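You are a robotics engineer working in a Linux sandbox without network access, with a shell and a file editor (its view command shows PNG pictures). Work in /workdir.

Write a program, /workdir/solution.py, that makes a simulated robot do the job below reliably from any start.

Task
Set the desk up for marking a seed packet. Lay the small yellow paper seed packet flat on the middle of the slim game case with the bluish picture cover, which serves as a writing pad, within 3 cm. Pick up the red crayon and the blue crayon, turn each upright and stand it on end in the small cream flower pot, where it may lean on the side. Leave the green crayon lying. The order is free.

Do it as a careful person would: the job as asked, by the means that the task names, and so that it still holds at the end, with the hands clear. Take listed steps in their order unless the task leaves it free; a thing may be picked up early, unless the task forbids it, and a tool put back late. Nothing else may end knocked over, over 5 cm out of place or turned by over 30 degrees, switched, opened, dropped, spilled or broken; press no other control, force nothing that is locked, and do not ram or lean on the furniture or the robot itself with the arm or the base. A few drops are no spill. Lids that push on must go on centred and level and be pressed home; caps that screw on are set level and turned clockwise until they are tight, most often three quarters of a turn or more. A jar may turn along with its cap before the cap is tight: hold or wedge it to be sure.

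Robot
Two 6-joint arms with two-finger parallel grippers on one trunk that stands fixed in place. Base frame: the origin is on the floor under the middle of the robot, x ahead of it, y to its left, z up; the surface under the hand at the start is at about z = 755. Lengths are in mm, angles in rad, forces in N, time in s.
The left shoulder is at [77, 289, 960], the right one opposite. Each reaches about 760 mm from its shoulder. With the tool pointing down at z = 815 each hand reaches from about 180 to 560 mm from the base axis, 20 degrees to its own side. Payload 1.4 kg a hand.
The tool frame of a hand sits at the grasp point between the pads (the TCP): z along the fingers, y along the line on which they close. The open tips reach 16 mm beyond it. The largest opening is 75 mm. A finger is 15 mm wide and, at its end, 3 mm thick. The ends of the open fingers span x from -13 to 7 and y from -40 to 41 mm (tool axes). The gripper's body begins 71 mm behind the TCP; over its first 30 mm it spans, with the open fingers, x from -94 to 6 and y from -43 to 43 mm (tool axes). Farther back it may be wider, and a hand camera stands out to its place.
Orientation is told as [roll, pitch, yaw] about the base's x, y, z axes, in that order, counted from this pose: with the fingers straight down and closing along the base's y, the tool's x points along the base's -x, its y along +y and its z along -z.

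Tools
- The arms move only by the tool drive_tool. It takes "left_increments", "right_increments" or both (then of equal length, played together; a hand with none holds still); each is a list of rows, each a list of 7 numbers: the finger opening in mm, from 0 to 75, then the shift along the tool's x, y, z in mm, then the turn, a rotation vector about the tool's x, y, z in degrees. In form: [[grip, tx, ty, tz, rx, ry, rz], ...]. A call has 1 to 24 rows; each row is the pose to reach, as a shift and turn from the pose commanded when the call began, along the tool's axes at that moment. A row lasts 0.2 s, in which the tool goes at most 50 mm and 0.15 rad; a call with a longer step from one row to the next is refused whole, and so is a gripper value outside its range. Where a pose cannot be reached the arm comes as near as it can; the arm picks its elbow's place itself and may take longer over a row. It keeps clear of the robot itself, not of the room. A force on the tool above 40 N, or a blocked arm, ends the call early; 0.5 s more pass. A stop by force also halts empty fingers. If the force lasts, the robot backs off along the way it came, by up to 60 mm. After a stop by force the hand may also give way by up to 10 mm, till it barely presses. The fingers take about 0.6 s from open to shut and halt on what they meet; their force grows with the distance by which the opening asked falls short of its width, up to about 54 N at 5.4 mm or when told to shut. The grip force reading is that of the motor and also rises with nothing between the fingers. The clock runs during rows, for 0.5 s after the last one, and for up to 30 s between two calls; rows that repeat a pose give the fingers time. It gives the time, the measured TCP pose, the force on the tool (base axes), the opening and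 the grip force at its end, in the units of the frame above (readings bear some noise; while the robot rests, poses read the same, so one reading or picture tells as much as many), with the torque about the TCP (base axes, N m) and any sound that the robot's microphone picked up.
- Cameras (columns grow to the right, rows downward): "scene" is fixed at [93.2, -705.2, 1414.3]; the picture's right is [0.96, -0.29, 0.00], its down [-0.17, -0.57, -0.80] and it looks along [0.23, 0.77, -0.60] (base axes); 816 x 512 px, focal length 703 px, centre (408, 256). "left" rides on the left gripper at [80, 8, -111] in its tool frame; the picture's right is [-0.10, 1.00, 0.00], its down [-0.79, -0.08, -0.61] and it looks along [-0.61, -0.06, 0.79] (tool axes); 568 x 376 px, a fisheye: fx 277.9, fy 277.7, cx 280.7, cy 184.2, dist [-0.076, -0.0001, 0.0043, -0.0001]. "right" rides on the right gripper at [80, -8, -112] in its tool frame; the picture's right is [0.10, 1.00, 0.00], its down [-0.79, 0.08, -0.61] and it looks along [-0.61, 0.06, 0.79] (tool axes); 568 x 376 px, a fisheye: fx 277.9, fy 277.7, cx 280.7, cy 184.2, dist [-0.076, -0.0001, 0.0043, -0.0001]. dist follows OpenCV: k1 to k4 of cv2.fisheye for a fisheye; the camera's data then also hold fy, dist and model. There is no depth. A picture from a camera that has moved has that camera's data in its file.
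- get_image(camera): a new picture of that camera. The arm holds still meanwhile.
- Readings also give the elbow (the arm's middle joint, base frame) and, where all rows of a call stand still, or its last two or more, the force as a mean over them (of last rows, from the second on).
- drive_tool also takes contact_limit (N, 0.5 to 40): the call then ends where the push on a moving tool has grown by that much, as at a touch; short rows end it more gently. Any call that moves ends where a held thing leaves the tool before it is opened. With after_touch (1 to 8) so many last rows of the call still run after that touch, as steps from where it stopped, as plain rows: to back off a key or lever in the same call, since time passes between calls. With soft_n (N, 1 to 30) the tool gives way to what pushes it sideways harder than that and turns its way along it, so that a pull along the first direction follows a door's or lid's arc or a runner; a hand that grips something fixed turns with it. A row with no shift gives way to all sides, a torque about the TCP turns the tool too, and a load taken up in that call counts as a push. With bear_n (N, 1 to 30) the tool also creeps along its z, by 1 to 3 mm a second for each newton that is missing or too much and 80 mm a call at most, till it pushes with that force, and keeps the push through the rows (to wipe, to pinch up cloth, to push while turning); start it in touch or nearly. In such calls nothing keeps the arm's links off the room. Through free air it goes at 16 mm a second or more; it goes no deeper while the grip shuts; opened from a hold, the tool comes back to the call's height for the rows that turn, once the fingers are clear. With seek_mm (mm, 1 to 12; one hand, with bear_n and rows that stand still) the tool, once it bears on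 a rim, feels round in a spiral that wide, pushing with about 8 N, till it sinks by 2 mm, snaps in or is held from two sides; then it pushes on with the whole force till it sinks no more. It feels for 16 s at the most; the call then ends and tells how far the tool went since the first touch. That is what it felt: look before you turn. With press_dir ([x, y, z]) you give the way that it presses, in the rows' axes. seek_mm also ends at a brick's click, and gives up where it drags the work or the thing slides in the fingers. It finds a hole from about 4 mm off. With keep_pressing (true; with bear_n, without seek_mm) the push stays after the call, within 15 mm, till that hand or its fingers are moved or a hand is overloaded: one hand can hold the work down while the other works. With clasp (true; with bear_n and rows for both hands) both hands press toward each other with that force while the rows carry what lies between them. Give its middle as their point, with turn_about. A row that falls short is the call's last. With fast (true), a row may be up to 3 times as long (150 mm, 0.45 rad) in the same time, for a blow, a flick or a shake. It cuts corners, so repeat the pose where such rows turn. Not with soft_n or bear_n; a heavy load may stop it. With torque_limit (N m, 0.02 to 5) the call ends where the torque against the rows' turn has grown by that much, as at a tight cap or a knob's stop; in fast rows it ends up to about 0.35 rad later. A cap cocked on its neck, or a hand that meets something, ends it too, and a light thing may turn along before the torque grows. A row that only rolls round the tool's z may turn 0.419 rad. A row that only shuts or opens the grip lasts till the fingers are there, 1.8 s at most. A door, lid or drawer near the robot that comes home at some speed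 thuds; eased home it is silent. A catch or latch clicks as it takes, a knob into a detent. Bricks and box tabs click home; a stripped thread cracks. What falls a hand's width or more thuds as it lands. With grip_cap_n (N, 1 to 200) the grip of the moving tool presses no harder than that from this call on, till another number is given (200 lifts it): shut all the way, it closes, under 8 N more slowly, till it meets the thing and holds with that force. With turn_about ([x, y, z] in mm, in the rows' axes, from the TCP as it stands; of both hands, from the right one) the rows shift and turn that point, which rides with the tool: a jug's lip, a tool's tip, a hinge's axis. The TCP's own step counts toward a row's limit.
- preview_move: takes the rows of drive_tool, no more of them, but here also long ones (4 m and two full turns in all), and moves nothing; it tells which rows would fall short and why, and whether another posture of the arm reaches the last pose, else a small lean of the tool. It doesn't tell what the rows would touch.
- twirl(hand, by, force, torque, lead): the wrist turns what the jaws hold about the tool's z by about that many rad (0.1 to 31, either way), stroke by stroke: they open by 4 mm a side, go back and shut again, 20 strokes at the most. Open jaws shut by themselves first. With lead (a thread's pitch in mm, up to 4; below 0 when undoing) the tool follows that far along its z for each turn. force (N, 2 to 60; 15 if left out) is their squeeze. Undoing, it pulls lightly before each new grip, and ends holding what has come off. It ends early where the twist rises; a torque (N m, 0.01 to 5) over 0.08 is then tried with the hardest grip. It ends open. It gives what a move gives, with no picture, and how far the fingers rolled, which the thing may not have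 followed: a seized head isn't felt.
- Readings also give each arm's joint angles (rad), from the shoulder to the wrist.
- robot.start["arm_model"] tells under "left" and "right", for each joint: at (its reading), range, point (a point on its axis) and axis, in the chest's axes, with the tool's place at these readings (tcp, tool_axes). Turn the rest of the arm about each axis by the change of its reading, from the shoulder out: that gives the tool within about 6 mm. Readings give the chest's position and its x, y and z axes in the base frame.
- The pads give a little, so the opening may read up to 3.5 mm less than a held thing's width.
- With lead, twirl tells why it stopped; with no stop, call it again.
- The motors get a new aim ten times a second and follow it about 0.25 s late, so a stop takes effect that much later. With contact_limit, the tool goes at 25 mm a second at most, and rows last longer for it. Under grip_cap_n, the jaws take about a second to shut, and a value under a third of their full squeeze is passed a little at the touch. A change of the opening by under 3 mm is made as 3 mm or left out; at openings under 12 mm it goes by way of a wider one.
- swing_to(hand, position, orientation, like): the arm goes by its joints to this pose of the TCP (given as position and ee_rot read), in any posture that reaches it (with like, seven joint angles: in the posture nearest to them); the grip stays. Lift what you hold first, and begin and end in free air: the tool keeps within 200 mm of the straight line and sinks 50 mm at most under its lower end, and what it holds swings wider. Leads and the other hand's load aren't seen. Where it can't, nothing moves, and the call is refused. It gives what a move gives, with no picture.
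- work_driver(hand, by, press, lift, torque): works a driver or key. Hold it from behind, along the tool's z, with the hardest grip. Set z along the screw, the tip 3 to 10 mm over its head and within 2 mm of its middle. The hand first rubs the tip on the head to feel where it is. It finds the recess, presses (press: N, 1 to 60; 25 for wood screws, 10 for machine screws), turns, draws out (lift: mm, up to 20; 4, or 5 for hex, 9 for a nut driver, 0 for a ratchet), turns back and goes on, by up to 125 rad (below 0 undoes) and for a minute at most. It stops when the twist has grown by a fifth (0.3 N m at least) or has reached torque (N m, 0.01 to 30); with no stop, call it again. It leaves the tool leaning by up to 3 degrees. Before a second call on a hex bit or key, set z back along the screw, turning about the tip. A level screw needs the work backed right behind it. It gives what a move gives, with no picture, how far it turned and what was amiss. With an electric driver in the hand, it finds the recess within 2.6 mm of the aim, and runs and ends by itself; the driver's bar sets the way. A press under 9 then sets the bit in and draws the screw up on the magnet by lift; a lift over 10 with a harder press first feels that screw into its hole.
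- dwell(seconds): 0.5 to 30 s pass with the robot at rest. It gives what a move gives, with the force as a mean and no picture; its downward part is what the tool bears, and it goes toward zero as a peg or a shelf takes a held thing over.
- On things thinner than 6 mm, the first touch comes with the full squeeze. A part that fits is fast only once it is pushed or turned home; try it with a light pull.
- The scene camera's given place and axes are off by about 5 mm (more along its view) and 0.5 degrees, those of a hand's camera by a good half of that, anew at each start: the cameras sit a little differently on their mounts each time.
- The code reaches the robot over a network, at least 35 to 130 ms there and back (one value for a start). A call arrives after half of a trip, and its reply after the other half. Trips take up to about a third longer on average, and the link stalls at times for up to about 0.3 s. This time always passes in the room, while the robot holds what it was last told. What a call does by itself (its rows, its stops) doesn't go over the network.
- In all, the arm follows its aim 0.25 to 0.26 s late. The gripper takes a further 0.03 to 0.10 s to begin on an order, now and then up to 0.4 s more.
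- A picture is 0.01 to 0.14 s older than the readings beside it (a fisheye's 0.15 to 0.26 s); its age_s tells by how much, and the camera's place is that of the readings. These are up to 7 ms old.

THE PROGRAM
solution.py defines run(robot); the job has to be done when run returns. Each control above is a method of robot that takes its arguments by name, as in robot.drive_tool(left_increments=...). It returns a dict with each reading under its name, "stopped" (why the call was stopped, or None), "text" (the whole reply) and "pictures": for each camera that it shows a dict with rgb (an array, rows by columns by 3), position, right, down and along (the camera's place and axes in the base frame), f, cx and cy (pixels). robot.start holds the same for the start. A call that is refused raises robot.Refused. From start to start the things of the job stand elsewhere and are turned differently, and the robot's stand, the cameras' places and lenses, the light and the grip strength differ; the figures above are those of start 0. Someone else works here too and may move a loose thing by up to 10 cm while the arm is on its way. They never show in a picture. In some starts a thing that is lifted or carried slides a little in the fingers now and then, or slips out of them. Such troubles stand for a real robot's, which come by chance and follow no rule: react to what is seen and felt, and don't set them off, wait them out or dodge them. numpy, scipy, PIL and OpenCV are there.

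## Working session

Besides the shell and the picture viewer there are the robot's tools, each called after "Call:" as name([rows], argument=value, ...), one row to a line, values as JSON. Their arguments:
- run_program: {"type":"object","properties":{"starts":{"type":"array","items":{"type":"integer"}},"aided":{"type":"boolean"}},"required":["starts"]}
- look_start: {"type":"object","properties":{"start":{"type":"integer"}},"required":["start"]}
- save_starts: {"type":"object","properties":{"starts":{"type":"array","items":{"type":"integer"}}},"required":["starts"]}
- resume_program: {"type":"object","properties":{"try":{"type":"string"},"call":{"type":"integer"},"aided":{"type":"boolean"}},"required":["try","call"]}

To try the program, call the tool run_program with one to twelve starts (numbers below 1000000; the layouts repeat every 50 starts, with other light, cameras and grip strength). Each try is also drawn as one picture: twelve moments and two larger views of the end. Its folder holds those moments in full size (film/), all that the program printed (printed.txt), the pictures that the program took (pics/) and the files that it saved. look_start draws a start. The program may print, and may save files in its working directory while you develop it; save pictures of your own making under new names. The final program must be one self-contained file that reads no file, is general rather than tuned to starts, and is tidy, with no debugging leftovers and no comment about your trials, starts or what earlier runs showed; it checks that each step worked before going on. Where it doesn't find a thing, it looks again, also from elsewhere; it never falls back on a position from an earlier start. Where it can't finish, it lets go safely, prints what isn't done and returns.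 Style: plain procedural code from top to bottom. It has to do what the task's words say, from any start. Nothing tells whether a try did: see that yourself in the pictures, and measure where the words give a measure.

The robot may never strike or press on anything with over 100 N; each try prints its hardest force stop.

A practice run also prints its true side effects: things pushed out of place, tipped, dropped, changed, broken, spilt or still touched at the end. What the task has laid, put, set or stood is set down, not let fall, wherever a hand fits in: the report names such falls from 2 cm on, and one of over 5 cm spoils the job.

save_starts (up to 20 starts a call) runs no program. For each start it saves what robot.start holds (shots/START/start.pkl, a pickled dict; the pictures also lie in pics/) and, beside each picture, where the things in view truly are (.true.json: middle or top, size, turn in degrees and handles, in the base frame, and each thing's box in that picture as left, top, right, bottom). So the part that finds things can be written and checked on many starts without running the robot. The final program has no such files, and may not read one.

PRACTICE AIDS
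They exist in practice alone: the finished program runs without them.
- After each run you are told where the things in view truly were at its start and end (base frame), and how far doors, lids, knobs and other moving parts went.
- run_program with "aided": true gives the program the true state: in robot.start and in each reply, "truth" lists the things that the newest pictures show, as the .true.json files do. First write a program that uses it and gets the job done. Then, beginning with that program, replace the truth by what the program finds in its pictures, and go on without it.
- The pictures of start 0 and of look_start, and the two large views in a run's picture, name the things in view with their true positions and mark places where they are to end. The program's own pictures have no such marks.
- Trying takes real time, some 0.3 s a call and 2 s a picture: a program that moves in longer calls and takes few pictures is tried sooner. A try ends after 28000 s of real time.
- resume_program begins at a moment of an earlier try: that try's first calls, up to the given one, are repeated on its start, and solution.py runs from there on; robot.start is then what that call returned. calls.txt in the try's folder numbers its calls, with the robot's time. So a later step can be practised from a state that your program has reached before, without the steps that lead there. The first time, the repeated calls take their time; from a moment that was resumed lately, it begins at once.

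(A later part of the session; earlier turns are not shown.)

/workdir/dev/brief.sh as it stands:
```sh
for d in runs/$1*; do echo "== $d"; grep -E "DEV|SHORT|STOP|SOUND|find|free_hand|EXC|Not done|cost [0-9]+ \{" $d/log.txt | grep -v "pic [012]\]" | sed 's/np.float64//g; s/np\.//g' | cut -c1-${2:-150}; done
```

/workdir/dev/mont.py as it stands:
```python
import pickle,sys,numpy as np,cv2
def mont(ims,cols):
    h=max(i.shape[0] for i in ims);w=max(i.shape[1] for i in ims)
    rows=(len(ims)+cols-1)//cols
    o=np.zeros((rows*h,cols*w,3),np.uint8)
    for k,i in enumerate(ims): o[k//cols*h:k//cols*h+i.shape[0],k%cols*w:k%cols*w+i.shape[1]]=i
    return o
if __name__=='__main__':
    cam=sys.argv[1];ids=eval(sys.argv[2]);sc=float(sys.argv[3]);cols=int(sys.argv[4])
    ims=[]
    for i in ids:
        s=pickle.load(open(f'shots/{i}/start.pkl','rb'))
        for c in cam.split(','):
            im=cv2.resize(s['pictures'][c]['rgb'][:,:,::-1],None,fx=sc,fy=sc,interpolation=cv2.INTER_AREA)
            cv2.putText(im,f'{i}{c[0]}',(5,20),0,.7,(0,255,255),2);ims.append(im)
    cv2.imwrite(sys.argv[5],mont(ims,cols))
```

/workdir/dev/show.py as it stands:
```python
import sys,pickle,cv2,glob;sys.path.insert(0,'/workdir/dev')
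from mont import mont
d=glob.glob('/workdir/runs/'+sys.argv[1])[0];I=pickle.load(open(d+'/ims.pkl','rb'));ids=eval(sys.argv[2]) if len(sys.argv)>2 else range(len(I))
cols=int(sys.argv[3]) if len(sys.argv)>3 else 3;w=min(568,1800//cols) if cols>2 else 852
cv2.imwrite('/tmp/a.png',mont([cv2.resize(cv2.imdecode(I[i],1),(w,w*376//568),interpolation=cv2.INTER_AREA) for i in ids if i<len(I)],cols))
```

Call:
run_program(starts=[0,3,6,8], aided=true)

```text
start 0: the program ran to its end; ended at 187 s after 113 calls; force stops 0; side effects: none; picture: runs/009_start0/film.png
truly, at the start (base frame, mm): seed packet middle [262.0, -109.0, 757.0], turned 5.0 degrees; game case middle [601.0, -144.0, 762.0], turned 7.0 degrees; crayon middle [377.0, -161.0, 759.0], turned -171.0 degrees; old pot top [378.0, 60.0, 759.0], turned -45.0 degrees; crayon middle [268.0, 101.0, 759.0], turned 65.0 degrees; flower pot middle [378.0, 60.0, 787.0], turned -45.0 degrees; blank photo card middle [350.0, -270.0, 755.0], turned -90.0 degrees; crayon middle [373.0, 180.0, 759.0], turned 180.0 degrees; blank photo card middle [350.0, -360.0, 755.0], turned -90.0 degrees; photo printer power button middle [660.0, -265.0, 822.0], slid to -0.0 (shut 0.0, open 2.0); small sponge middle [290.0, 370.0, 771.0]; photo printer middle [645.0, -350.0, 787.0], turned -90.0 degrees; photo printer print button middle [660.0, -435.0, 822.0], slid to -0.0 (shut 0.0, open 2.0); printer ribbon lid middle [724.0, -350.0, 831.0], turned to -0.0 degrees (shut 0.0, open 100.0); used ribbon cartridge middle [722.0, -350.0, 810.0], turned -90.0 degrees; expired card middle [350.0, -610.0, 755.0], turned -90.0 degrees
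truly, at the end (base frame, mm): seed packet middle [605.0, -148.0, 771.0], turned 135.0 degrees; game case middle [601.0, -146.0, 762.0], turned 7.0 degrees; crayon middle [367.0, 77.0, 794.0], turned 123.0 degrees; old pot top [378.0, 60.0, 759.0], turned -45.0 degrees; crayon middle [398.0, 71.0, 795.0], turned 28.0 degrees; small sponge middle [290.0, 370.0, 771.0]; blank photo card middle [350.0, -360.0, 755.0], turned -90.0 degrees; blank photo card middle [350.0, -270.0, 755.0], turned -90.0 degrees; expired card middle [350.0, -610.0, 755.0], turned -90.0 degrees; expired card middle [350.0, -700.0, 755.0], turned -82.0 degrees; crayon middle [373.0, 180.0, 759.0], turned 180.0 degrees; expired card middle [350.0, -790.0, 755.0], turned -74.0 degrees
truly, parts that move: photo printer power button slides from 0 (shut) to 2 (open) mm: -0 at the start, -0 to -0 on the way, -0 at the end; photo printer print button slides from 0 (shut) to 2 (open) mm: -0 at the start, -0 to -0 on the way, -0 at the end; printer ribbon lid turns from 0 (shut) to 100 (open) degrees: -0 at the start, -0 to -0 on the way, -0 at the end
END {'red': 3, 'blue': 1, 'packet': 1} failed 0 cpu 13

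start 3: the program ran to its end; ended at 431 s after 275 calls; force stops 0; side effects: none; picture: runs/009_start3/film.png
truly, at the start (base frame, mm): seed packet middle [277.0, -36.0, 757.0], turned 33.0 degrees; game case middle [709.0, -86.0, 762.0], turned 74.0 degrees; crayon middle [365.0, -123.0, 759.0], turned 144.0 degrees; old pot top [526.0, 34.0, 759.0], turned 13.0 degrees; crayon middle [407.0, 30.0, 759.0], turned 5.0 degrees; blank photo card middle [350.0, -270.0, 755.0], turned -90.0 degrees; crayon middle [373.0, 180.0, 759.0], turned 180.0 degrees; blank photo card middle [350.0, -360.0, 755.0], turned -90.0 degrees; flower pot middle [526.0, 34.0, 787.0], turned 13.0 degrees; small sponge middle [290.0, 370.0, 771.0]; photo printer power button middle [660.0, -265.0, 822.0], slid to -0.0 (shut 0.0, open 2.0); photo printer middle [645.0, -350.0, 787.0], turned -90.0 degrees; photo printer print button middle [660.0, -435.0, 822.0], slid to -0.0 (shut 0.0, open 2.0); printer ribbon lid middle [724.0, -350.0, 831.0], turned to -0.0 degrees (shut 0.0, open 100.0); used ribbon cartridge middle [722.0, -350.0, 810.0], turned -90.0 degrees
truly, at the end (base frame, mm): seed packet middle [716.0, -90.0, 771.0], turned -166.0 degrees; game case middle [710.0, -86.0, 762.0], turned 74.0 degrees; crayon middle [528.0, 55.0, 795.0], turned 68.0 degrees; old pot top [526.0, 34.0, 759.0], turned 13.0 degrees; crayon middle [546.0, 34.0, 794.0], turned 0.0 degrees; small sponge middle [290.0, 370.0, 771.0]; blank photo card middle [350.0, -360.0, 755.0], turned -90.0 degrees; blank photo card middle [350.0, -270.0, 755.0], turned -90.0 degrees; expired card middle [350.0, -610.0, 755.0], turned -90.0 degrees; crayon middle [373.0, 180.0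, 759.0], turned 180.0 degrees; expired card middle [350.0, -700.0, 755.0], turned -82.0 degrees; photo printer print button middle [660.0, -435.0, 822.0], slid to -0.0 (shut 0.0, open 2.0); expired card middle [350.0, -790.0, 755.0], turned -74.0 degrees
truly, parts that move: photo printer power button slides from 0 (shut) to 2 (open) mm: -0 at the start, -0 to -0 on the way, -0 at the end; photo printer print button slides from 0 (shut) to 2 (open) mm: -0 at the start, -0 to -0 on the way, -0 at the end; printer ribbon lid turns from 0 (shut) to 100 (open) degrees: -0 at the start, -0 to -0 on the way, -0 at the end
END {'red': 2, 'blue': 5, 'packet': 2} failed 0 cpu 38

start 6: the program ran to its end; ended at 181 s after 116 calls; force stops 0; side effects: none; picture: runs/009_start6/film.png
truly, at the start (base frame, mm): seed packet middle [240.0, -135.0, 757.0], turned -44.0 degrees; game case middle [550.0, 10.0, 762.0], turned -168.0 degrees; crayon middle [324.0, 65.0, 759.0], turned -23.0 degrees; old pot top [380.0, 144.0, 759.0], turned 98.0 degrees; crayon middle [199.0, 84.0, 759.0], turned -128.0 degrees; flower pot middle [380.0, 144.0, 787.0], turned 98.0 degrees; crayon middle [273.0, 230.0, 759.0], turned 180.0 degrees; blank photo card middle [250.0, -220.0, 755.0], turned -90.0 degrees; blank photo card middle [250.0, -310.0, 755.0], turned -90.0 degrees; photo printer power button middle [560.0, -215.0, 822.0], slid to -0.0 (shut 0.0, open 2.0); small sponge middle [190.0, 420.0, 771.0]; photo printer middle [545.0, -300.0, 787.0], turned -90.0 degrees; printer ribbon lid middle [624.0, -300.0, 831.0], turned to -0.0 degrees (shut 0.0, open 100.0); used ribbon cartridge middle [622.0, -300.0, 810.0], turned -90.0 degrees; photo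 printer print button middle [560.0, -385.0, 822.0], slid to -0.0 (shut 0.0, open 2.0)
truly, at the end (base frame, mm): seed packet middle [558.0, 14.0, 771.0], turned -134.0 degrees; game case middle [549.0, 10.0, 762.0], turned -168.0 degrees; crayon middle [403.0, 143.0, 795.0], turned 0.0 degrees; old pot top [380.0, 144.0, 759.0], turned 98.0 degrees; crayon middle [388.0, 165.0, 795.0], turned 75.0 degrees; small sponge middle [190.0, 420.0, 771.0]; expired card middle [250.0, -560.0, 755.0], turned -90.0 degrees; blank photo card middle [250.0, -310.0, 755.0], turned -90.0 degrees; crayon middle [273.0, 230.0, 759.0], turned 180.0 degrees; expired card middle [250.0, -650.0, 755.0], turned -82.0 degrees; blank photo card middle [250.0, -220.0, 755.0], turned -90.0 degrees; photo printer print button middle [560.0, -385.0, 822.0], slid to -0.0 (shut 0.0, open 2.0); expired card middle [250.0, -740.0, 755.0], turned -74.0 degrees; flower pot middle [380.0, 144.0, 787.0], turned 98.0 degrees; shredder switch middle [530.0, -728.0, 1002.0], slid to 0.0 (shut 0.0, open 14.0); shredder middle [580.0, -660.0, 875.0], turned -90.0 degrees
truly, parts that move: photo printer power button slides from 0 (shut) to 2 (open) mm: -0 at the start, -0 to -0 on the way, -0 at the end; printer ribbon lid turns from 0 (shut) to 100 (open) degrees: -0 at the start, -0 to -0 on the way, -0 at the end; photo printer print button slides from 0 (shut) to 2 (open) mm: -0 at the start, -0 to -0 on the way, -0 at the end; shredder switch slides from 0 (shut) to 14 (open) mm: 0 at the start, 0 to 0 on the way, 0 at the end; shredder bin slides from 0 (shut) to 120 (open) mm: 0 at the start, 0 to 0 on the way, 0 at the end
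END {'red': 1, 'blue': 3, 'packet': 1} failed 0 cpu 14

start 8: the program ran to its end; ended at 160 s after 104 calls; force stops 0; side effects: none; picture: runs/009_start8/film.png
truly, at the start (base frame, mm): seed packet middle [231.0, -284.0, 757.0], turned 93.0 degrees; game case middle [404.0, -384.0, 762.0], turned -46.0 degrees; crayon middle [263.0, -11.0, 759.0], turned -123.0 degrees; old pot top [381.0, -162.0, 759.0], turned 92.0 degrees; crayon middle [334.0, 55.0, 759.0], turned -143.0 degrees; crayon middle [391.0, 5.0, 759.0], turned 135.0 degrees; flower pot middle [381.0, -162.0, 787.0], turned 92.0 degrees; photo printer power button middle [279.0, -513.0, 822.0], slid to -0.0 (shut 0.0, open 2.0); small sponge middle [467.0, 198.0, 771.0]; printer ribbon lid middle [264.0, -618.0, 831.0], turned to -0.0 degrees (shut 0.0, open 100.0); photo printer middle [209.0, -562.0, 787.0], turned -135.0 degrees; used ribbon cartridge middle [263.0, -617.0, 810.0], turned -135.0 degrees; photo printer print button middle [159.0, -633.0, 822.0], slid to -0.0 (shut 0.0, open 2.0); photo printer plug middle [345.0, -699.0, 865.0], turned -135.0 degrees
truly, at the end (base frame, mm): seed packet middle [231.0, -284.0, 757.0], turned 93.0 degrees; game case middle [404.0, -384.0, 762.0], turned -46.0 degrees; crayon middle [403.0, -174.0, 796.0], turned -28.0 degrees; old pot top [382.0, -162.0, 759.0], turned 91.0 degrees; crayon middle [375.0, -186.0, 796.0], turned -102.0 degrees; photo printer power button middle [279.0, -513.0, 822.0], slid to -0.0 (shut 0.0, open 2.0); printer ribbon lid middle [264.0, -618.0, 831.0], turned to -0.0 degrees (shut 0.0, open 100.0); used ribbon cartridge middle [263.0, -617.0, 810.0], turned -135.0 degrees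; photo printer middle [209.0, -562.0, 787.0], turned -135.0 degrees; photo printer print button middle [159.0, -633.0, 822.0], slid to -0.0 (shut 0.0, open 2.0); photo printer plug middle [345.0, -699.0, 865.0], turned -135.0 degrees; photo printer cord middle [326.0, -677.0, 783.0]; flower pot middle [382.0, -162.0, 787.0], turned 91.0 degrees; small sponge middle [467.0, 198.0, 771.0]
truly, parts that move: photo printer power button slides from 0 (shut) to 2 (open) mm: -0 at the start, -0 to -0 on the way, -0 at the end; printer ribbon lid turns from 0 (shut) to 100 (open) degrees: -0 at the start, -0 to -0 on the way, -0 at the end; photo printer print button slides from 0 (shut) to 2 (open) mm: -0 at the start, -0 to -0 on the way, -0 at the end
Not done: the seed packet isn't on the middle of the game case.
END {'red': 2, 'blue': 1, 'packet': 8} failed 6 cpu 17
```

```bash
cd /workdir && sh dev/brief.sh 009 175
```

```text
== runs/009_start0
DEV plan red ('left', True_) ((1.329377177892102), (inf))
#10 t24 r travel<look_at<find<see_again n14 [ 367.1 -153.7  909.4] h120 t-4 l-0.5 o75.0 g0.1 F[-0.7, -1.4, -1.6]   
  [pic 6] r red0.93 pac0.60 cas0.43 cost 4 {'red'} [ 0.5 -5.3  0.8 -0.6  0.9  0.5]
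DEV plan blue ('left', True_) ((0.0002752832232571252), (inf))
DEV touch above -5.6 aside 0.2
DEV pot above -1.9
DEV plan packet ('right', True_) ((0.7463962241566464), (inf))
DEV touch above 5.4 aside -1.1
DEV lay above -0.8
DEV plan red ('right', False_) ((inf), (2.1351178246237))
DEV touch above 5.0 aside 0.1
DEV lay above 3.5
DEV plan red ('right', True_) ((0.0002752832232571252), (inf))
DEV touch above 6.0 aside -0.0
DEV pot above -0.2
== runs/009_start3
DEV plan red ('right', True_) ((0.9640519298110938), (inf))
DEV touch above 4.9 aside 2.2
DEV pot above 2.0
  [pic 9] r pot0.95 cost 0 {'pot'} [ 0.8  0.5 -0.2  0.2 -0.   0. ]
DEV plan blue ('left', False_) ((7.658955241635259), (2.051152638942326))
DEV touch above 0.1 aside 0.3
DEV lay above 0.1
DEV plan packet ('left', False_) ((inf), (4.744089941512051))
DEV touch above 1.1 aside -3.2
DEV lay above 2.1
DEV plan blue ('left', True_) ((0.0002752832232571252), (inf))
DEV touch above -1.0 aside -0.8
  [pic 20] l cas0.87 cost 5 {'case'} [ 3.3 -2.2  5.5  0.4 -1.2 -0.5]
DEV pot above -3.0
#104 t147 l travel<look_at<find<<genexpr> n19 [521.2  92.1 905.6] h100 t-21 l-1.9 o22.4 g0.0 F[-4.5, 0.3, -0.4]   
#107 t156 r travel<look_at<find<<genexpr> n15 [ 491.8 -104.5  906.2] h79 t40 l-0.6 o21.6 g0.1 F[-5.1, -1.5, -0.8]   
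#110 t164 l travel<look_at<find<<genexpr> n18 [398.8  -6.8 904.4] h-140 t-4 l0.0 o22.4 g0.1 F[-4.6, 3.3, -0.8]   
#113 t172 r travel<look_at<find<<genexpr> n15 [283.3 -56.2 891.1] h120 t25 l-0.4 o21.6 g0.2 F[-0.8, -1.3, 0.9]   
#116 t175 r travel<look_at<find<<genexpr> n8 [ 404.8 -243.5  893. ] h81 t10 l0.6 o21.6 g0.0 F[-4.7, -0.5, -0.8]   
#118 t177 r travel<look_at<find<<genexpr> n6 [ 256.8 -201.2  900.7] h80 t-5 l0.4 o21.6 g0.1 F[3.3, 1.6, 0.1]   
#120 t180 r travel<look_at<find<<genexpr> n12 [ 539.8 -239.4  895.8] h20 t25 l-1.0 o21.6 g0.1 F[-3.1, -0.1, 0.1]   
#123 t187 l travel<look_at<find<<genexpr> n11 [411.5 186.  902.4] h-100 t-4 l0.1 o22.4 g0.0 F[-4.3, 2.4, 0.0]   
#125 t189 l travel<look_at<find<<genexpr> n6 [260.9 225.6 900. ] h-100 t9 l-0.0 o22.4 g0.1 F[1.5, -2.3, 2.1]   
#128 t192 l travel<park<find<<genexpr> n11 [231.  438.5 993.5] h-41 t6 l-0.6 o22.4 g0.1 F[-2.8, -2.2, -2.2]   
DEV plan packet ('right', True_) ((2.6458449064369676), (4.651731770131745))
DEV touch above 0.2 aside 2.9
DEV lay above -10.0
DEV plan blue ('right', True_) ((8.363967676384318), (11.27068409649777))
#164 t244 r travel<look_at<find<see_again n20 [ 586.3 -135.2  857.9] h61 t38 l0.2 o25.5 g0.1 F[3.1, 0.8, -0.7]   
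#167 t252 l travel<look_at<find<see_again n18 [398.8  -2.5 901.9] h-140 t-4 l-0.2 o22.4 g0.0 F[-3.9, 5.1, -0.1]   
#170 t260 r travel<look_at<find<see_again n13 [ 274.6 -143.8  904.4] h99 t39 l0.3 o25.5 g0.1 F[0.7, 0.2, 0.9]   
#173 t263 r travel<look_at<find<see_again n8 [ 377.  -265.8  882.5] h61 t25 l0.8 o25.5 g0.0 F[-3.8, 1.1, -0.2]   
#175 t265 r travel<look_at<find<see_again n7 [ 260.7 -202.9  901. ] h79 t-5 l-0.4 o25.5 g0.1 F[2.4, 1.3, 0.0]   
#177 t269 r travel<look_at<find<see_again n12 [ 537.3 -235.9  891.5] h20 t25 l-0.5 o25.5 g0.0 F[-6.9, -0.8, -0.7]   
#180 t275 l travel<look_at<find<see_again n11 [408.  190.2 904.3] h-100 t-4 l0.4 o22.4 g0.1 F[-1.9, 0.5, -0.1]   
#182 t277 l travel<look_at<find<see_again n6 [264.1 224.8 897.2] h-100 t9 l-0.2 o22.4 g0.1 F[2.8, -1.5, 1.7]   
#185 t280 l travel<park<find<see_again n11 [231.7 437.4 995.7] h-40 t6 l-0.6 o22.4 g0.1 F[1.6, 0.8, -0.1]   
#189 t285 r travel<look_at<find<<genexpr> n14 [ 558.2 -179.6  909.7] h60 t40 l-0.3 o25.5 g0.1 F[-5.6, 0.1, -1.3]   
#192 t293 l travel<look_at<find<<genexpr> n18 [407.9  -0.1 903.7] h-139 t-5 l-0.5 o22.4 g0.1 F[-4.8, 4.5, -0.8]   
#195 t301 r travel<look_at<find<<genexpr> n13 [ 276.1 -144.7  902.1] h100 t40 l0.0 o25.5 g0.0 F[-0.7, 0.5, -0.2]   
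  [pic 71] r gre0.93 pot0.80 cost 0 {'pot'} [ 0.5 -0.6 -1.   0.   0.2 -0. ]
#198 t303 r travel<look_at<find<<genexpr> n8 [ 376.5 -263.4  884. ] h61 t25 l0.7 o25.5 g0.1 F[-2.8, 0.6, -0.5]   
#200 t306 r travel<look_at<find<<genexpr> n7 [ 260.4 -206.8  899.6] h80 t-5 l-0.1 o25.5 g0.0 F[2.1, 2.3, 0.5]   
#202 t309 r travel<look_at<find<<genexpr> n12 [ 533.7 -236.   892.5] h20 t25 l-0.6 o25.5 g0.1 F[-6.1, 0.0, 0.0]   
#205 t315 l travel<look_at<find<<genexpr> n11 [411.7 190.  903.8] h-99 t-4 l0.4 o22.4 g0.0 F[-1.1, 1.2, -0.9]   
#207 t317 l travel<look_at<find<<genexpr> n6 [258.5 226.8 899.1] h-100 t9 l-0.3 o22.4 g0.1 F[1.9, -1.4, 1.2]   
DEV plan blue ('right', True_) ((8.223013312615825), (11.104348315838049))
#215 t332 r travel<look_at<find<see_again n18 [ 578.5 -131.8  858.5] h60 t38 l0.4 o25.5 g0.1 F[7.1, 2.2, -0.2]   
#218 t340 l travel<look_at<find<see_again n18 [407.6  -1.3 903.4] h-140 t-5 l-0.0 o22.4 g0.1 F[-3.5, 2.7, -1.1]   
#221 t348 r travel<look_at<find<see_again n13 [ 274.3 -143.7  901.4] h99 t40 l0.5 o25.5 g0.1 F[1.1, 0.6, 1.7]   
#224 t350 r travel<look_at<find<see_again n8 [ 377.1 -265.2  883.5] h61 t25 l0.4 o25.5 g0.1 F[-6.6, 0.3, -1.0]   
#226 t353 r travel<look_at<find<see_again n7 [ 260.5 -203.3  902.6] h80 t-5 l0.1 o25.5 g0.0 F[2.3, 1.2, -0.3]   
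#228 t356 r travel<look_at<find<see_again n12 [ 536.5 -233.9  893.8] h20 t25 l-0.9 o25.5 g0.1 F[-6.0, -0.1, -1.5]   
#231 t363 l travel<look_at<find<see_again n11 [408.2 187.  906.3] h-99 t-4 l-0.3 o22.4 g0.1 F[-3.8, 1.4, -1.4]   
#233 t365 l travel<look_at<find<see_again n6 [259.9 226.2 893.8] h-100 t9 l0.3 o22.4 g0.1 F[2.6, -2.7, 1.2]   
#236 t368 l travel<park<find<see_again n11 [235.7 440.8 998.4] h-41 t6 l-0.5 o22.4 g0.1 F[-2.0, -1.6, -2.2]   
#240 t372 r travel<look_at<find<<genexpr> n14 [ 553.1 -176.1  909.5] h60 t40 l-0.4 o25.5 g0.1 F[-5.9, 0.0, -0.9]   
#243 t380 l travel<look_at<find<<genexpr> n18 [409.2  -3.1 903.4] h-139 t-5 l-0.1 o22.4 g0.0 F[-4.8, 4.9, -1.3]   
#246 t388 r travel<look_at<find<<genexpr> n13 [ 275.4 -144.6  897.5] h100 t39 l-0.0 o25.5 g0.1 F[0.6, -0.2, 1.4]   
#249 t391 r travel<look_at<find<<genexpr> n8 [ 379.6 -265.4  884.2] h61 t25 l0.6 o25.5 g0.0 F[-2.9, 0.2, 0.6]   
#251 t393 r travel<look_at<find<<genexpr> n7 [ 261.  -206.8  899.6] h79 t-5 l0.0 o25.5 g0.1 F[3.8, 3.5, 0.8]   
#253 t396 r travel<look_at<find<<genexpr> n12 [ 537.7 -232.9  893.5] h20 t25 l-0.6 o25.5 g0.0 F[-5.4, -0.5, -0.4]   
#256 t403 l travel<look_at<find<<genexpr> n11 [411.2 186.9 902.5] h-99 t-4 l0.3 o22.4 g0.0 F[-2.9, 1.3, -0.1]   
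#258 t405 l travel<look_at<find<<genexpr> n6 [261.2 225.5 899.4] h-100 t9 l-0.2 o22.4 g0.0 F[3.0, -1.9, 1.6]   
#261 t408 l travel<park<find<<genexpr> n11 [232.5 439.2 996.6] h-41 t6 l-0.3 o22.4 g0.1 F[2.4, 0.5, 0.1]   
  [pic 107] s blu0.32X gre1.05 pac1.05 cas0.96 pot0.97 cost 1 {'pot'} 
  [pic 111] s gre1.04 pac1.05 cas0.97 pot0.97 cost 0 {'pot'} 
== runs/009_start6
#5 t11 l travel<look_at<find n18 [402.5  -2.5 905.8] h-140 t-4 l0.4 o75.0 g0.0 F[-3.3, 3.7, -0.6]   
  [pic 5] l red0.89 blu0.76 gre1.03 pac0.59 cas0.43 pot0.84 cost 5 {'blue'} [-1.9 -1.1  2.2 -0.1  0.4 -0.1]
DEV plan red ('right', True_) ((0.36267616975114747), (inf))
DEV touch above 0.5 aside 1.9
DEV pot above 1.1
DEV plan blue ('left', False_) ((inf), (2.244737252962636))
  [pic 12] l blu0.88 gre0.37X pac0.59 cas0.95 cost 7 {'blue'} [ 0.   1.4 -0.1  0.7 -0.2  0.3]
#39 t63 l travel<look_at<find<see_again n5 [239.1 104.8 893.2] h60 t-21 l0.8 o26.0 g0.1 F[-1.0, -1.4, -1.5]   
  [pic 15] l blu0.94 cas0.92 cost 0 {'blue'} [-1.3 -0.5  0.3 -0.2  0.3  0.2]
DEV plan packet ('right', True_) ((5.841417843091627), (6.519332376252785))
DEV touch above 0.8 aside 0.0
DEV lay above 0.4
DEV plan blue ('right', False_) ((inf), (2.1506235949953565))
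DEV touch above 2.3 aside 0.4
DEV lay above 2.3
DEV plan blue ('right', True_) ((0.0002752832232571252), (inf))
DEV touch above -0.3 aside 0.1
DEV pot above -0.0
== runs/009_start8
DEV plan red ('left', False_) ((5.127559654957239), (2.222840964523183))
DEV touch above -0.7 aside -0.1
DEV lay above 4.8
DEV plan blue ('left', True_) ((0.24579220821133824), (inf))
DEV touch above 0.4 aside -1.5
  [pic 11] s red0.67 gre1.00 pac0.80 cas1.02 pot1.00 cost 3 {'pot'} 
DEV pot above 4.7
#53 t84 r travel<look_at<find<check_pot n14 [ 349.4 -157.9  934.2] h120 t-4 l-0.0 o75.0 g0.0 F[-2.5, -2.5, -1.7]   
  [pic 16] r red1.01 pac0.86 pot0.98 cost 4 {'pot'} [-0.5 -1.3  1.7 -0.8  0.3  0. ]
DEV plan packet None ((inf), (inf))
DEV plan red ('left', True_) ((0.0051041121495099305), (inf))
DEV touch above 0.4 aside 2.3
  [pic 22] l pac1.00 cas0.81 cost 3 {'packet'} [-1.5 -0.  -1.6  0.2  0.3 -0.3]
DEV pot above 2.0
DEV plan packet None ((inf), (inf))
#89 t139 r travel<look_at<find<<genexpr> n8 [ 214.1 -267.8  905.2] h79 t-4 l0.2 o75.0 g0.1 F[2.4, 1.0, 1.0]   
  [pic 28] r pac1.08 cost 0 {'packet'} [ 0.7  0.3 -0.8  0.2 -0.1  0. ]
DEV plan packet ('right', True_) ((10.15177944760098), (12.637323977918292))
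#91 t143 r travel<come_over<pick_up n24 [ 198.7 -288.   867.5] h22 t-4 l4.3 o62.1 g0.0 F[0.3, 0.0, 1.7]   SHORT (row 10: the arm would meet the robot's body; short by 4.0 mm a
#92 t143 r travel<come_over<pick_up n4 [ 198.7 -288.   867.5] h22 t-4 l4.3 o62.1 g0.1 F[-1.4, 0.0, 1.4]   SHORT (row 1: the arm would meet the robot's body; short by 5.0 mm an
#93 t144 r travel<come_over<pick_up n19 [ 198.7 -288.   867.5] h22 t-4 l4.3 o62.1 g0.2 F[0.0, 0.2, 1.6]   SHORT (row 1: the arm would meet the robot's body; short by 5.0 mm an
DEV plan packet ('right', True_) ((11.65177944760098), (14.137323977918292))
#94 t146 r travel<come_over<pick_up n19 [ 198.7 -288.   867.5] h22 t-4 l4.3 o62.1 g0.0 F[-0.3, 0.7, 1.5]   SHORT (row 1: the arm would meet the robot's body; short by 5.0 mm a
#95 t147 r travel<come_over<pick_up n19 [ 198.7 -288.   867.5] h22 t-4 l4.3 o62.1 g0.1 F[-0.6, 1.1, 1.5]   SHORT (row 1: the arm would meet the robot's body; short by 5.0 mm a
DEV plan packet ('right', True_) ((13.15177944760098), (15.637323977918292))
#96 t149 r travel<come_over<pick_up n19 [ 198.7 -288.   867.5] h22 t-4 l4.3 o62.1 g0.0 F[-0.6, 0.5, 2.0]   SHORT (row 1: the arm would meet the robot's body; short by 5.0 mm a
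#97 t150 r travel<come_over<pick_up n19 [ 198.7 -288.   867.5] h22 t-4 l4.3 o62.1 g0.1 F[-0.1, 0.3, 1.5]   SHORT (row 1: the arm would meet the robot's body; short by 4.0 mm a
DEV plan packet ('right', True_) ((14.65177944760098), (17.137323977918292))
#98 t151 r travel<come_over<pick_up n19 [ 198.7 -288.   867.5] h22 t-4 l4.3 o62.1 g0.1 F[-0.6, 0.4, 1.1]   SHORT (row 1: the arm would meet the robot's body; short by 5.0 mm a
#99 t152 r travel<come_over<pick_up n19 [ 198.7 -288.   867.5] h22 t-4 l4.3 o62.1 g0.1 F[-0.1, 0.1, 1.5]   SHORT (row 1: the arm would meet the robot's body; short by 5.0 mm a
DEV plan packet ('right', True_) ((16.15177944760098), (18.637323977918292))
#100 t154 r travel<come_over<pick_up n19 [ 198.7 -288.   867.5] h22 t-4 l4.3 o62.1 g0.0 F[0.5, 0.4, 2.3]   SHORT (row 1: the arm would meet the robot's body; short by 5.0 mm a
#101 t155 r travel<come_over<pick_up n19 [ 198.7 -288.   867.5] h22 t-4 l4.3 o62.1 g0.0 F[0.2, 0.0, 1.8]   SHORT (row 1: the arm would meet the robot's body; short by 5.0 mm a
DEV plan packet ('right', True_) ((17.65177944760098), (20.137323977918292))
#102 t156 r travel<come_over<pick_up n19 [ 198.7 -288.   867.5] h22 t-4 l4.3 o62.1 g0.0 F[0.3, 0.3, 2.1]   SHORT (row 1: the arm would meet the robot's body; short by 4.0 mm a
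#103 t157 r travel<come_over<pick_up n19 [ 198.7 -288.   867.5] h22 t-4 l4.3 o62.1 g0.0 F[-0.3, 0.6, 2.2]   SHORT (row 1: the arm would meet the robot's body; short by 5.0 mm 
Not done: the seed packet isn't on the middle of the game case.
```

```bash
cd /workdir && grep -v TRUTH runs/009_start3/log.txt | sed -n '/pic 7\]/,/pic 10\]/p;/pic 17\]/,/pic 28\]/p' | cut -c1-170; python3 dev/show.py 009_start3 "[7,8,9,19,20,21,22,23,24]" 3; cp /tmp/a.png /tmp/b.png;  python3 dev/show.py 009_start0 "[4,5,6]" 3; cp /tmp/a.png /tmp/c.png; python3 dev/show.py 009_start6 "[11,12,13,14,15,16]" 3; python3 -c "
import cv2,numpy as np;cv2.imwrite('/tmp/a.png',np.vstack([cv2.imread('/tmp/c.png'),cv2.imread('/tmp/a.png')]))"
```

```text
  [pic 7] s blu1.00 gre1.03 pac0.36 cas0.97 pot0.97 cost 0  
  [pic 8] r gre1.02 pot0.47 cost 2  [-0.8  2.8 -1.2 -0.   0.1  0.6]
      in hand cover 0.65 share 0.98 strain 0.3 [-0.3 -0.2 -0.7] [-0.1 -0.4 -0.2]
#20 t29 r <genexpr><approach<stand_in_pot n2 [527.5  39.8 898.6] h79 t51 l3.1 o7.6 g21.0 F[-6.9, -3.1, -1.3]   
#21 t30 r <genexpr><approach<stand_in_pot n3 [527.9  41.1 878.5] h79 t51 l2.6 o7.6 g20.6 F[0.7, 0.0, 1.8]   
#22 t31 r <genexpr><approach<stand_in_pot n3 [528.4  39.9 845.7] h80 t51 l2.4 o7.6 g21.7 F[4.0, 3.0, 1.1]   
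#23 t32 r <genexpr><approach<stand_in_pot n2 [525.4  37.4 831. ] h79 t51 l2.7 o7.6 g21.1 F[1.5, 0.3, 1.7]   
#24 t34 r touch_down<stand_in_pot n7 [526.1  38.1 823.6] h80 t51 l2.7 o7.6 g20.8 F[-1.2, 0.0, 3.2]   
DEV pot above 2.0
#25 t35 r set_grip<let_go<stand_in_pot n2 [526.5  38.3 823.7] h80 t51 l2.6 o21.6 g0.0 F[-0.6, -0.1, 2.8]   
#26 t37 r stand_in_pot n6 [522.8   8.2 838.9] h79 t50 l3.3 o21.6 g0.1 F[5.7, 3.3, -1.1]   
#27 t38 r rise<stand_in_pot n4 [518.4   6.1 872.7] h79 t49 l4.1 o21.6 g0.0 F[-0.1, 1.4, -2.9]   
#28 t43 r travel<look_at<check_pot n19 [472.4  37.6 938.7] h160 t-21 l-1.8 o21.6 g0.1 F[-2.8, -3.4, -0.8]   
  [pic 9] r pot0.95 cost 0 {'pot'} [ 0.8  0.5 -0.2  0.2 -0.   0. ]
DEV plan blue ('left', np.False_) (np.float64(7.658955241635259), np.float64(2.051152638942326))
#30 t49 r travel<park<make_room<come_over n21 [ 239.9 -440.8 1005.6] h41 t5 l-0.7 o21.6 g0.1 F[2.0, -0.9, 1.5]   
#31 t53 l travel<come_over<pick_up n16 [397.4  19.6 828.3] h4 t15 l-0.7 o26.3 g0.1 F[-3.8, 3.4, 0.3]   
  [pic 10] l blu1.07 gre0.96 cost 0  [-0.9 -0.7 -1.6  0.1  0.2  0.2]
  [pic 17] l blu0.86 pac1.10 cas0.34X cost 1  [-0.1 -0.5 -1.  -0.1 -0.1  0.1]
DEV plan blue ('left', np.True_) (np.float64(0.0002752832232571252), np.float64(inf))
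#71 t110 l travel<come_over<pick_up n24 [401.7  54.5 829.3] h60 t-28 l-1.8 o25.5 g0.1 F[0.8, -1.1, 1.9]   
  [pic 18] l blu0.92 cas0.88 pot0.71 cost 1  [-0.8 -0.1 -0.6 -0.2 -0.1 -0.2]
#73 t112 l <genexpr><approach<pick_up n3 [396.5  58.9 797.9] h60 t-28 l0.0 o25.5 g0.0 F[2.3, -0.3, 1.5]   
#74 t113 l <genexpr><approach<pick_up n1 [395.8  59.7 790.6] h60 t-28 l0.5 o25.5 g0.1 F[-0.8, 0.2, 0.9]   
#75 t113 l <genexpr><approach<pick_up n1 [397.4  59.2 785.5] h60 t-28 l0.1 o25.5 g0.1 F[-5.0, 0.7, 2.2]   
#76 t114 l <genexpr><approach<pick_up n1 [397.8  59.3 778.7] h60 t-28 l0.1 o25.5 g0.0 F[2.3, -1.9, -2.0]   
#77 t116 l touch_down<pick_up n8 [398.2  58.3 770.5] h60 t-28 l0.0 o25.5 g0.1 F[-4.7, 2.6, 4.5]   
DEV touch above -1.0 aside -0.8
#78 t118 l set_grip<pick_up n2 [399.4  56.7 770.9] h60 t-29 l-0.6 o7.6 g28.9 F[-1.4, 0.3, 4.0]   
#79 t120 l rise<pick_up n5 [395.3  58.1 799.1] h60 t-29 l0.5 o7.6 g28.0 F[0.4, 0.6, -2.3]   
#80 t121 l rise<pick_up n3 [399.1  56.8 816.6] h60 t-29 l-0.3 o7.6 g28.3 F[0.9, 0.1, -2.4]   
  [pic 19] l cas0.61X pot0.76 cost 1  [ 0.5  0.7 -0.8  0.  -0.2 -0.1]
      in hand cover 0.57 share 0.98 strain 0.8 [-0.2 -1.2  0. ] [0.  2.  0.7]
#82 t125 l travel<look_at<carry_to_goal n16 [428.1  21.3 899.9] h0 t40 l0.3 o7.3 g28.1 F[2.7, -3.1, 0.0]   
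  [pic 20] l cas0.87 cost 5 {'case'} [ 3.3 -2.2  5.5  0.4 -1.2 -0.5]
      in hand cover 0.56 share 0.95 strain 1.5 [-0.1  0.2 -4.9] [ 0.2 -3.7 -0.3]
  [pic 21] s gre1.05 pac0.95 cas0.95 pot1.05 cost -1 {'case', 'pot'} 
#85 t128 l travel<carry_to_goal n7 [533.   26.9 927.8] h-0 t44 l-0.1 o7.3 g28.1 F[1.3, -0.6, 1.3]   
  [pic 22] s gre1.05 pac0.94 cas0.95 pot1.00 cost -4  
  [pic 23] l cas0.88 pot0.42 cost 21  [-3.4 -0.1 -7.8  0.3  1.5  1.7]
      in hand cover 0.58 share 0.99 strain 0.4 [-0.9 -0.2 -0.8] [ 0.  -0.7 -0.4]
#88 t129 l <genexpr><approach<stand_in_pot n2 [531.3  26.6 903.1] h-1 t42 l0.2 o7.3 g28.1 F[-0.4, -1.1, 2.7]   
#89 t130 l <genexpr><approach<stand_in_pot n3 [531.7  30.2 878.1] h0 t41 l-0.2 o7.3 g28.3 F[-0.2, -1.3, 2.6]   
#90 t132 l <genexpr><approach<stand_in_pot n3 [530.4  31.1 850.7] h0 t41 l-0.1 o7.3 g28.1 F[-0.8, -1.4, 1.8]   
#91 t133 l <genexpr><approach<stand_in_pot n2 [530.9  29.  836.3] h-0 t41 l-0.3 o7.3 g27.8 F[-4.2, 3.3, 1.5]   
#92 t135 l touch_down<stand_in_pot n7 [531.7  28.8 823.5] h-0 t42 l-0.4 o7.3 g28.7 F[-0.1, -0.7, 4.7]   
DEV pot above -3.0
#93 t136 l set_grip<let_go<stand_in_pot n2 [531.5  29.  823.4] h-0 t42 l-0.4 o22.4 g0.0 F[0.4, 0.4, 0.0]   
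#94 t138 l stand_in_pot n6 [510.6  30.7 845.5] h-1 t41 l0.1 o22.4 g0.1 F[3.8, -2.4, -1.8]   
#95 t139 l rise<stand_in_pot n4 [508.   31.6 881.2] h-1 t40 l0.5 o22.4 g0.0 F[0.4, 0.6, -1.8]   
  [pic 24] l cas0.65 cost 18  [ 0.3  0.9 -2.6 -0.3  0.  -0.1]
  [pic 25] s gre1.05 pac0.94 cas0.95 pot0.97 cost -3 {'pot'} 
#98 t141 l travel<look_at<check_pot n4 [428.2  21.7 902.2] h-0 t40 l0.2 o22.4 g0.0 F[3.1, -3.6, 1.3]   
  [pic 26] l cas0.76 cost 1  [ 0.1  2.2  0.9 -0.5 -0.1 -0.2]
  [pic 27] s gre1.05 pac0.95 cas0.95 pot0.98 cost -2 {'pot'} 
  [pic 28] l cas0.76 cost 0  [-0.1  0.1  0.2 -0.   0.  -0. ]
```

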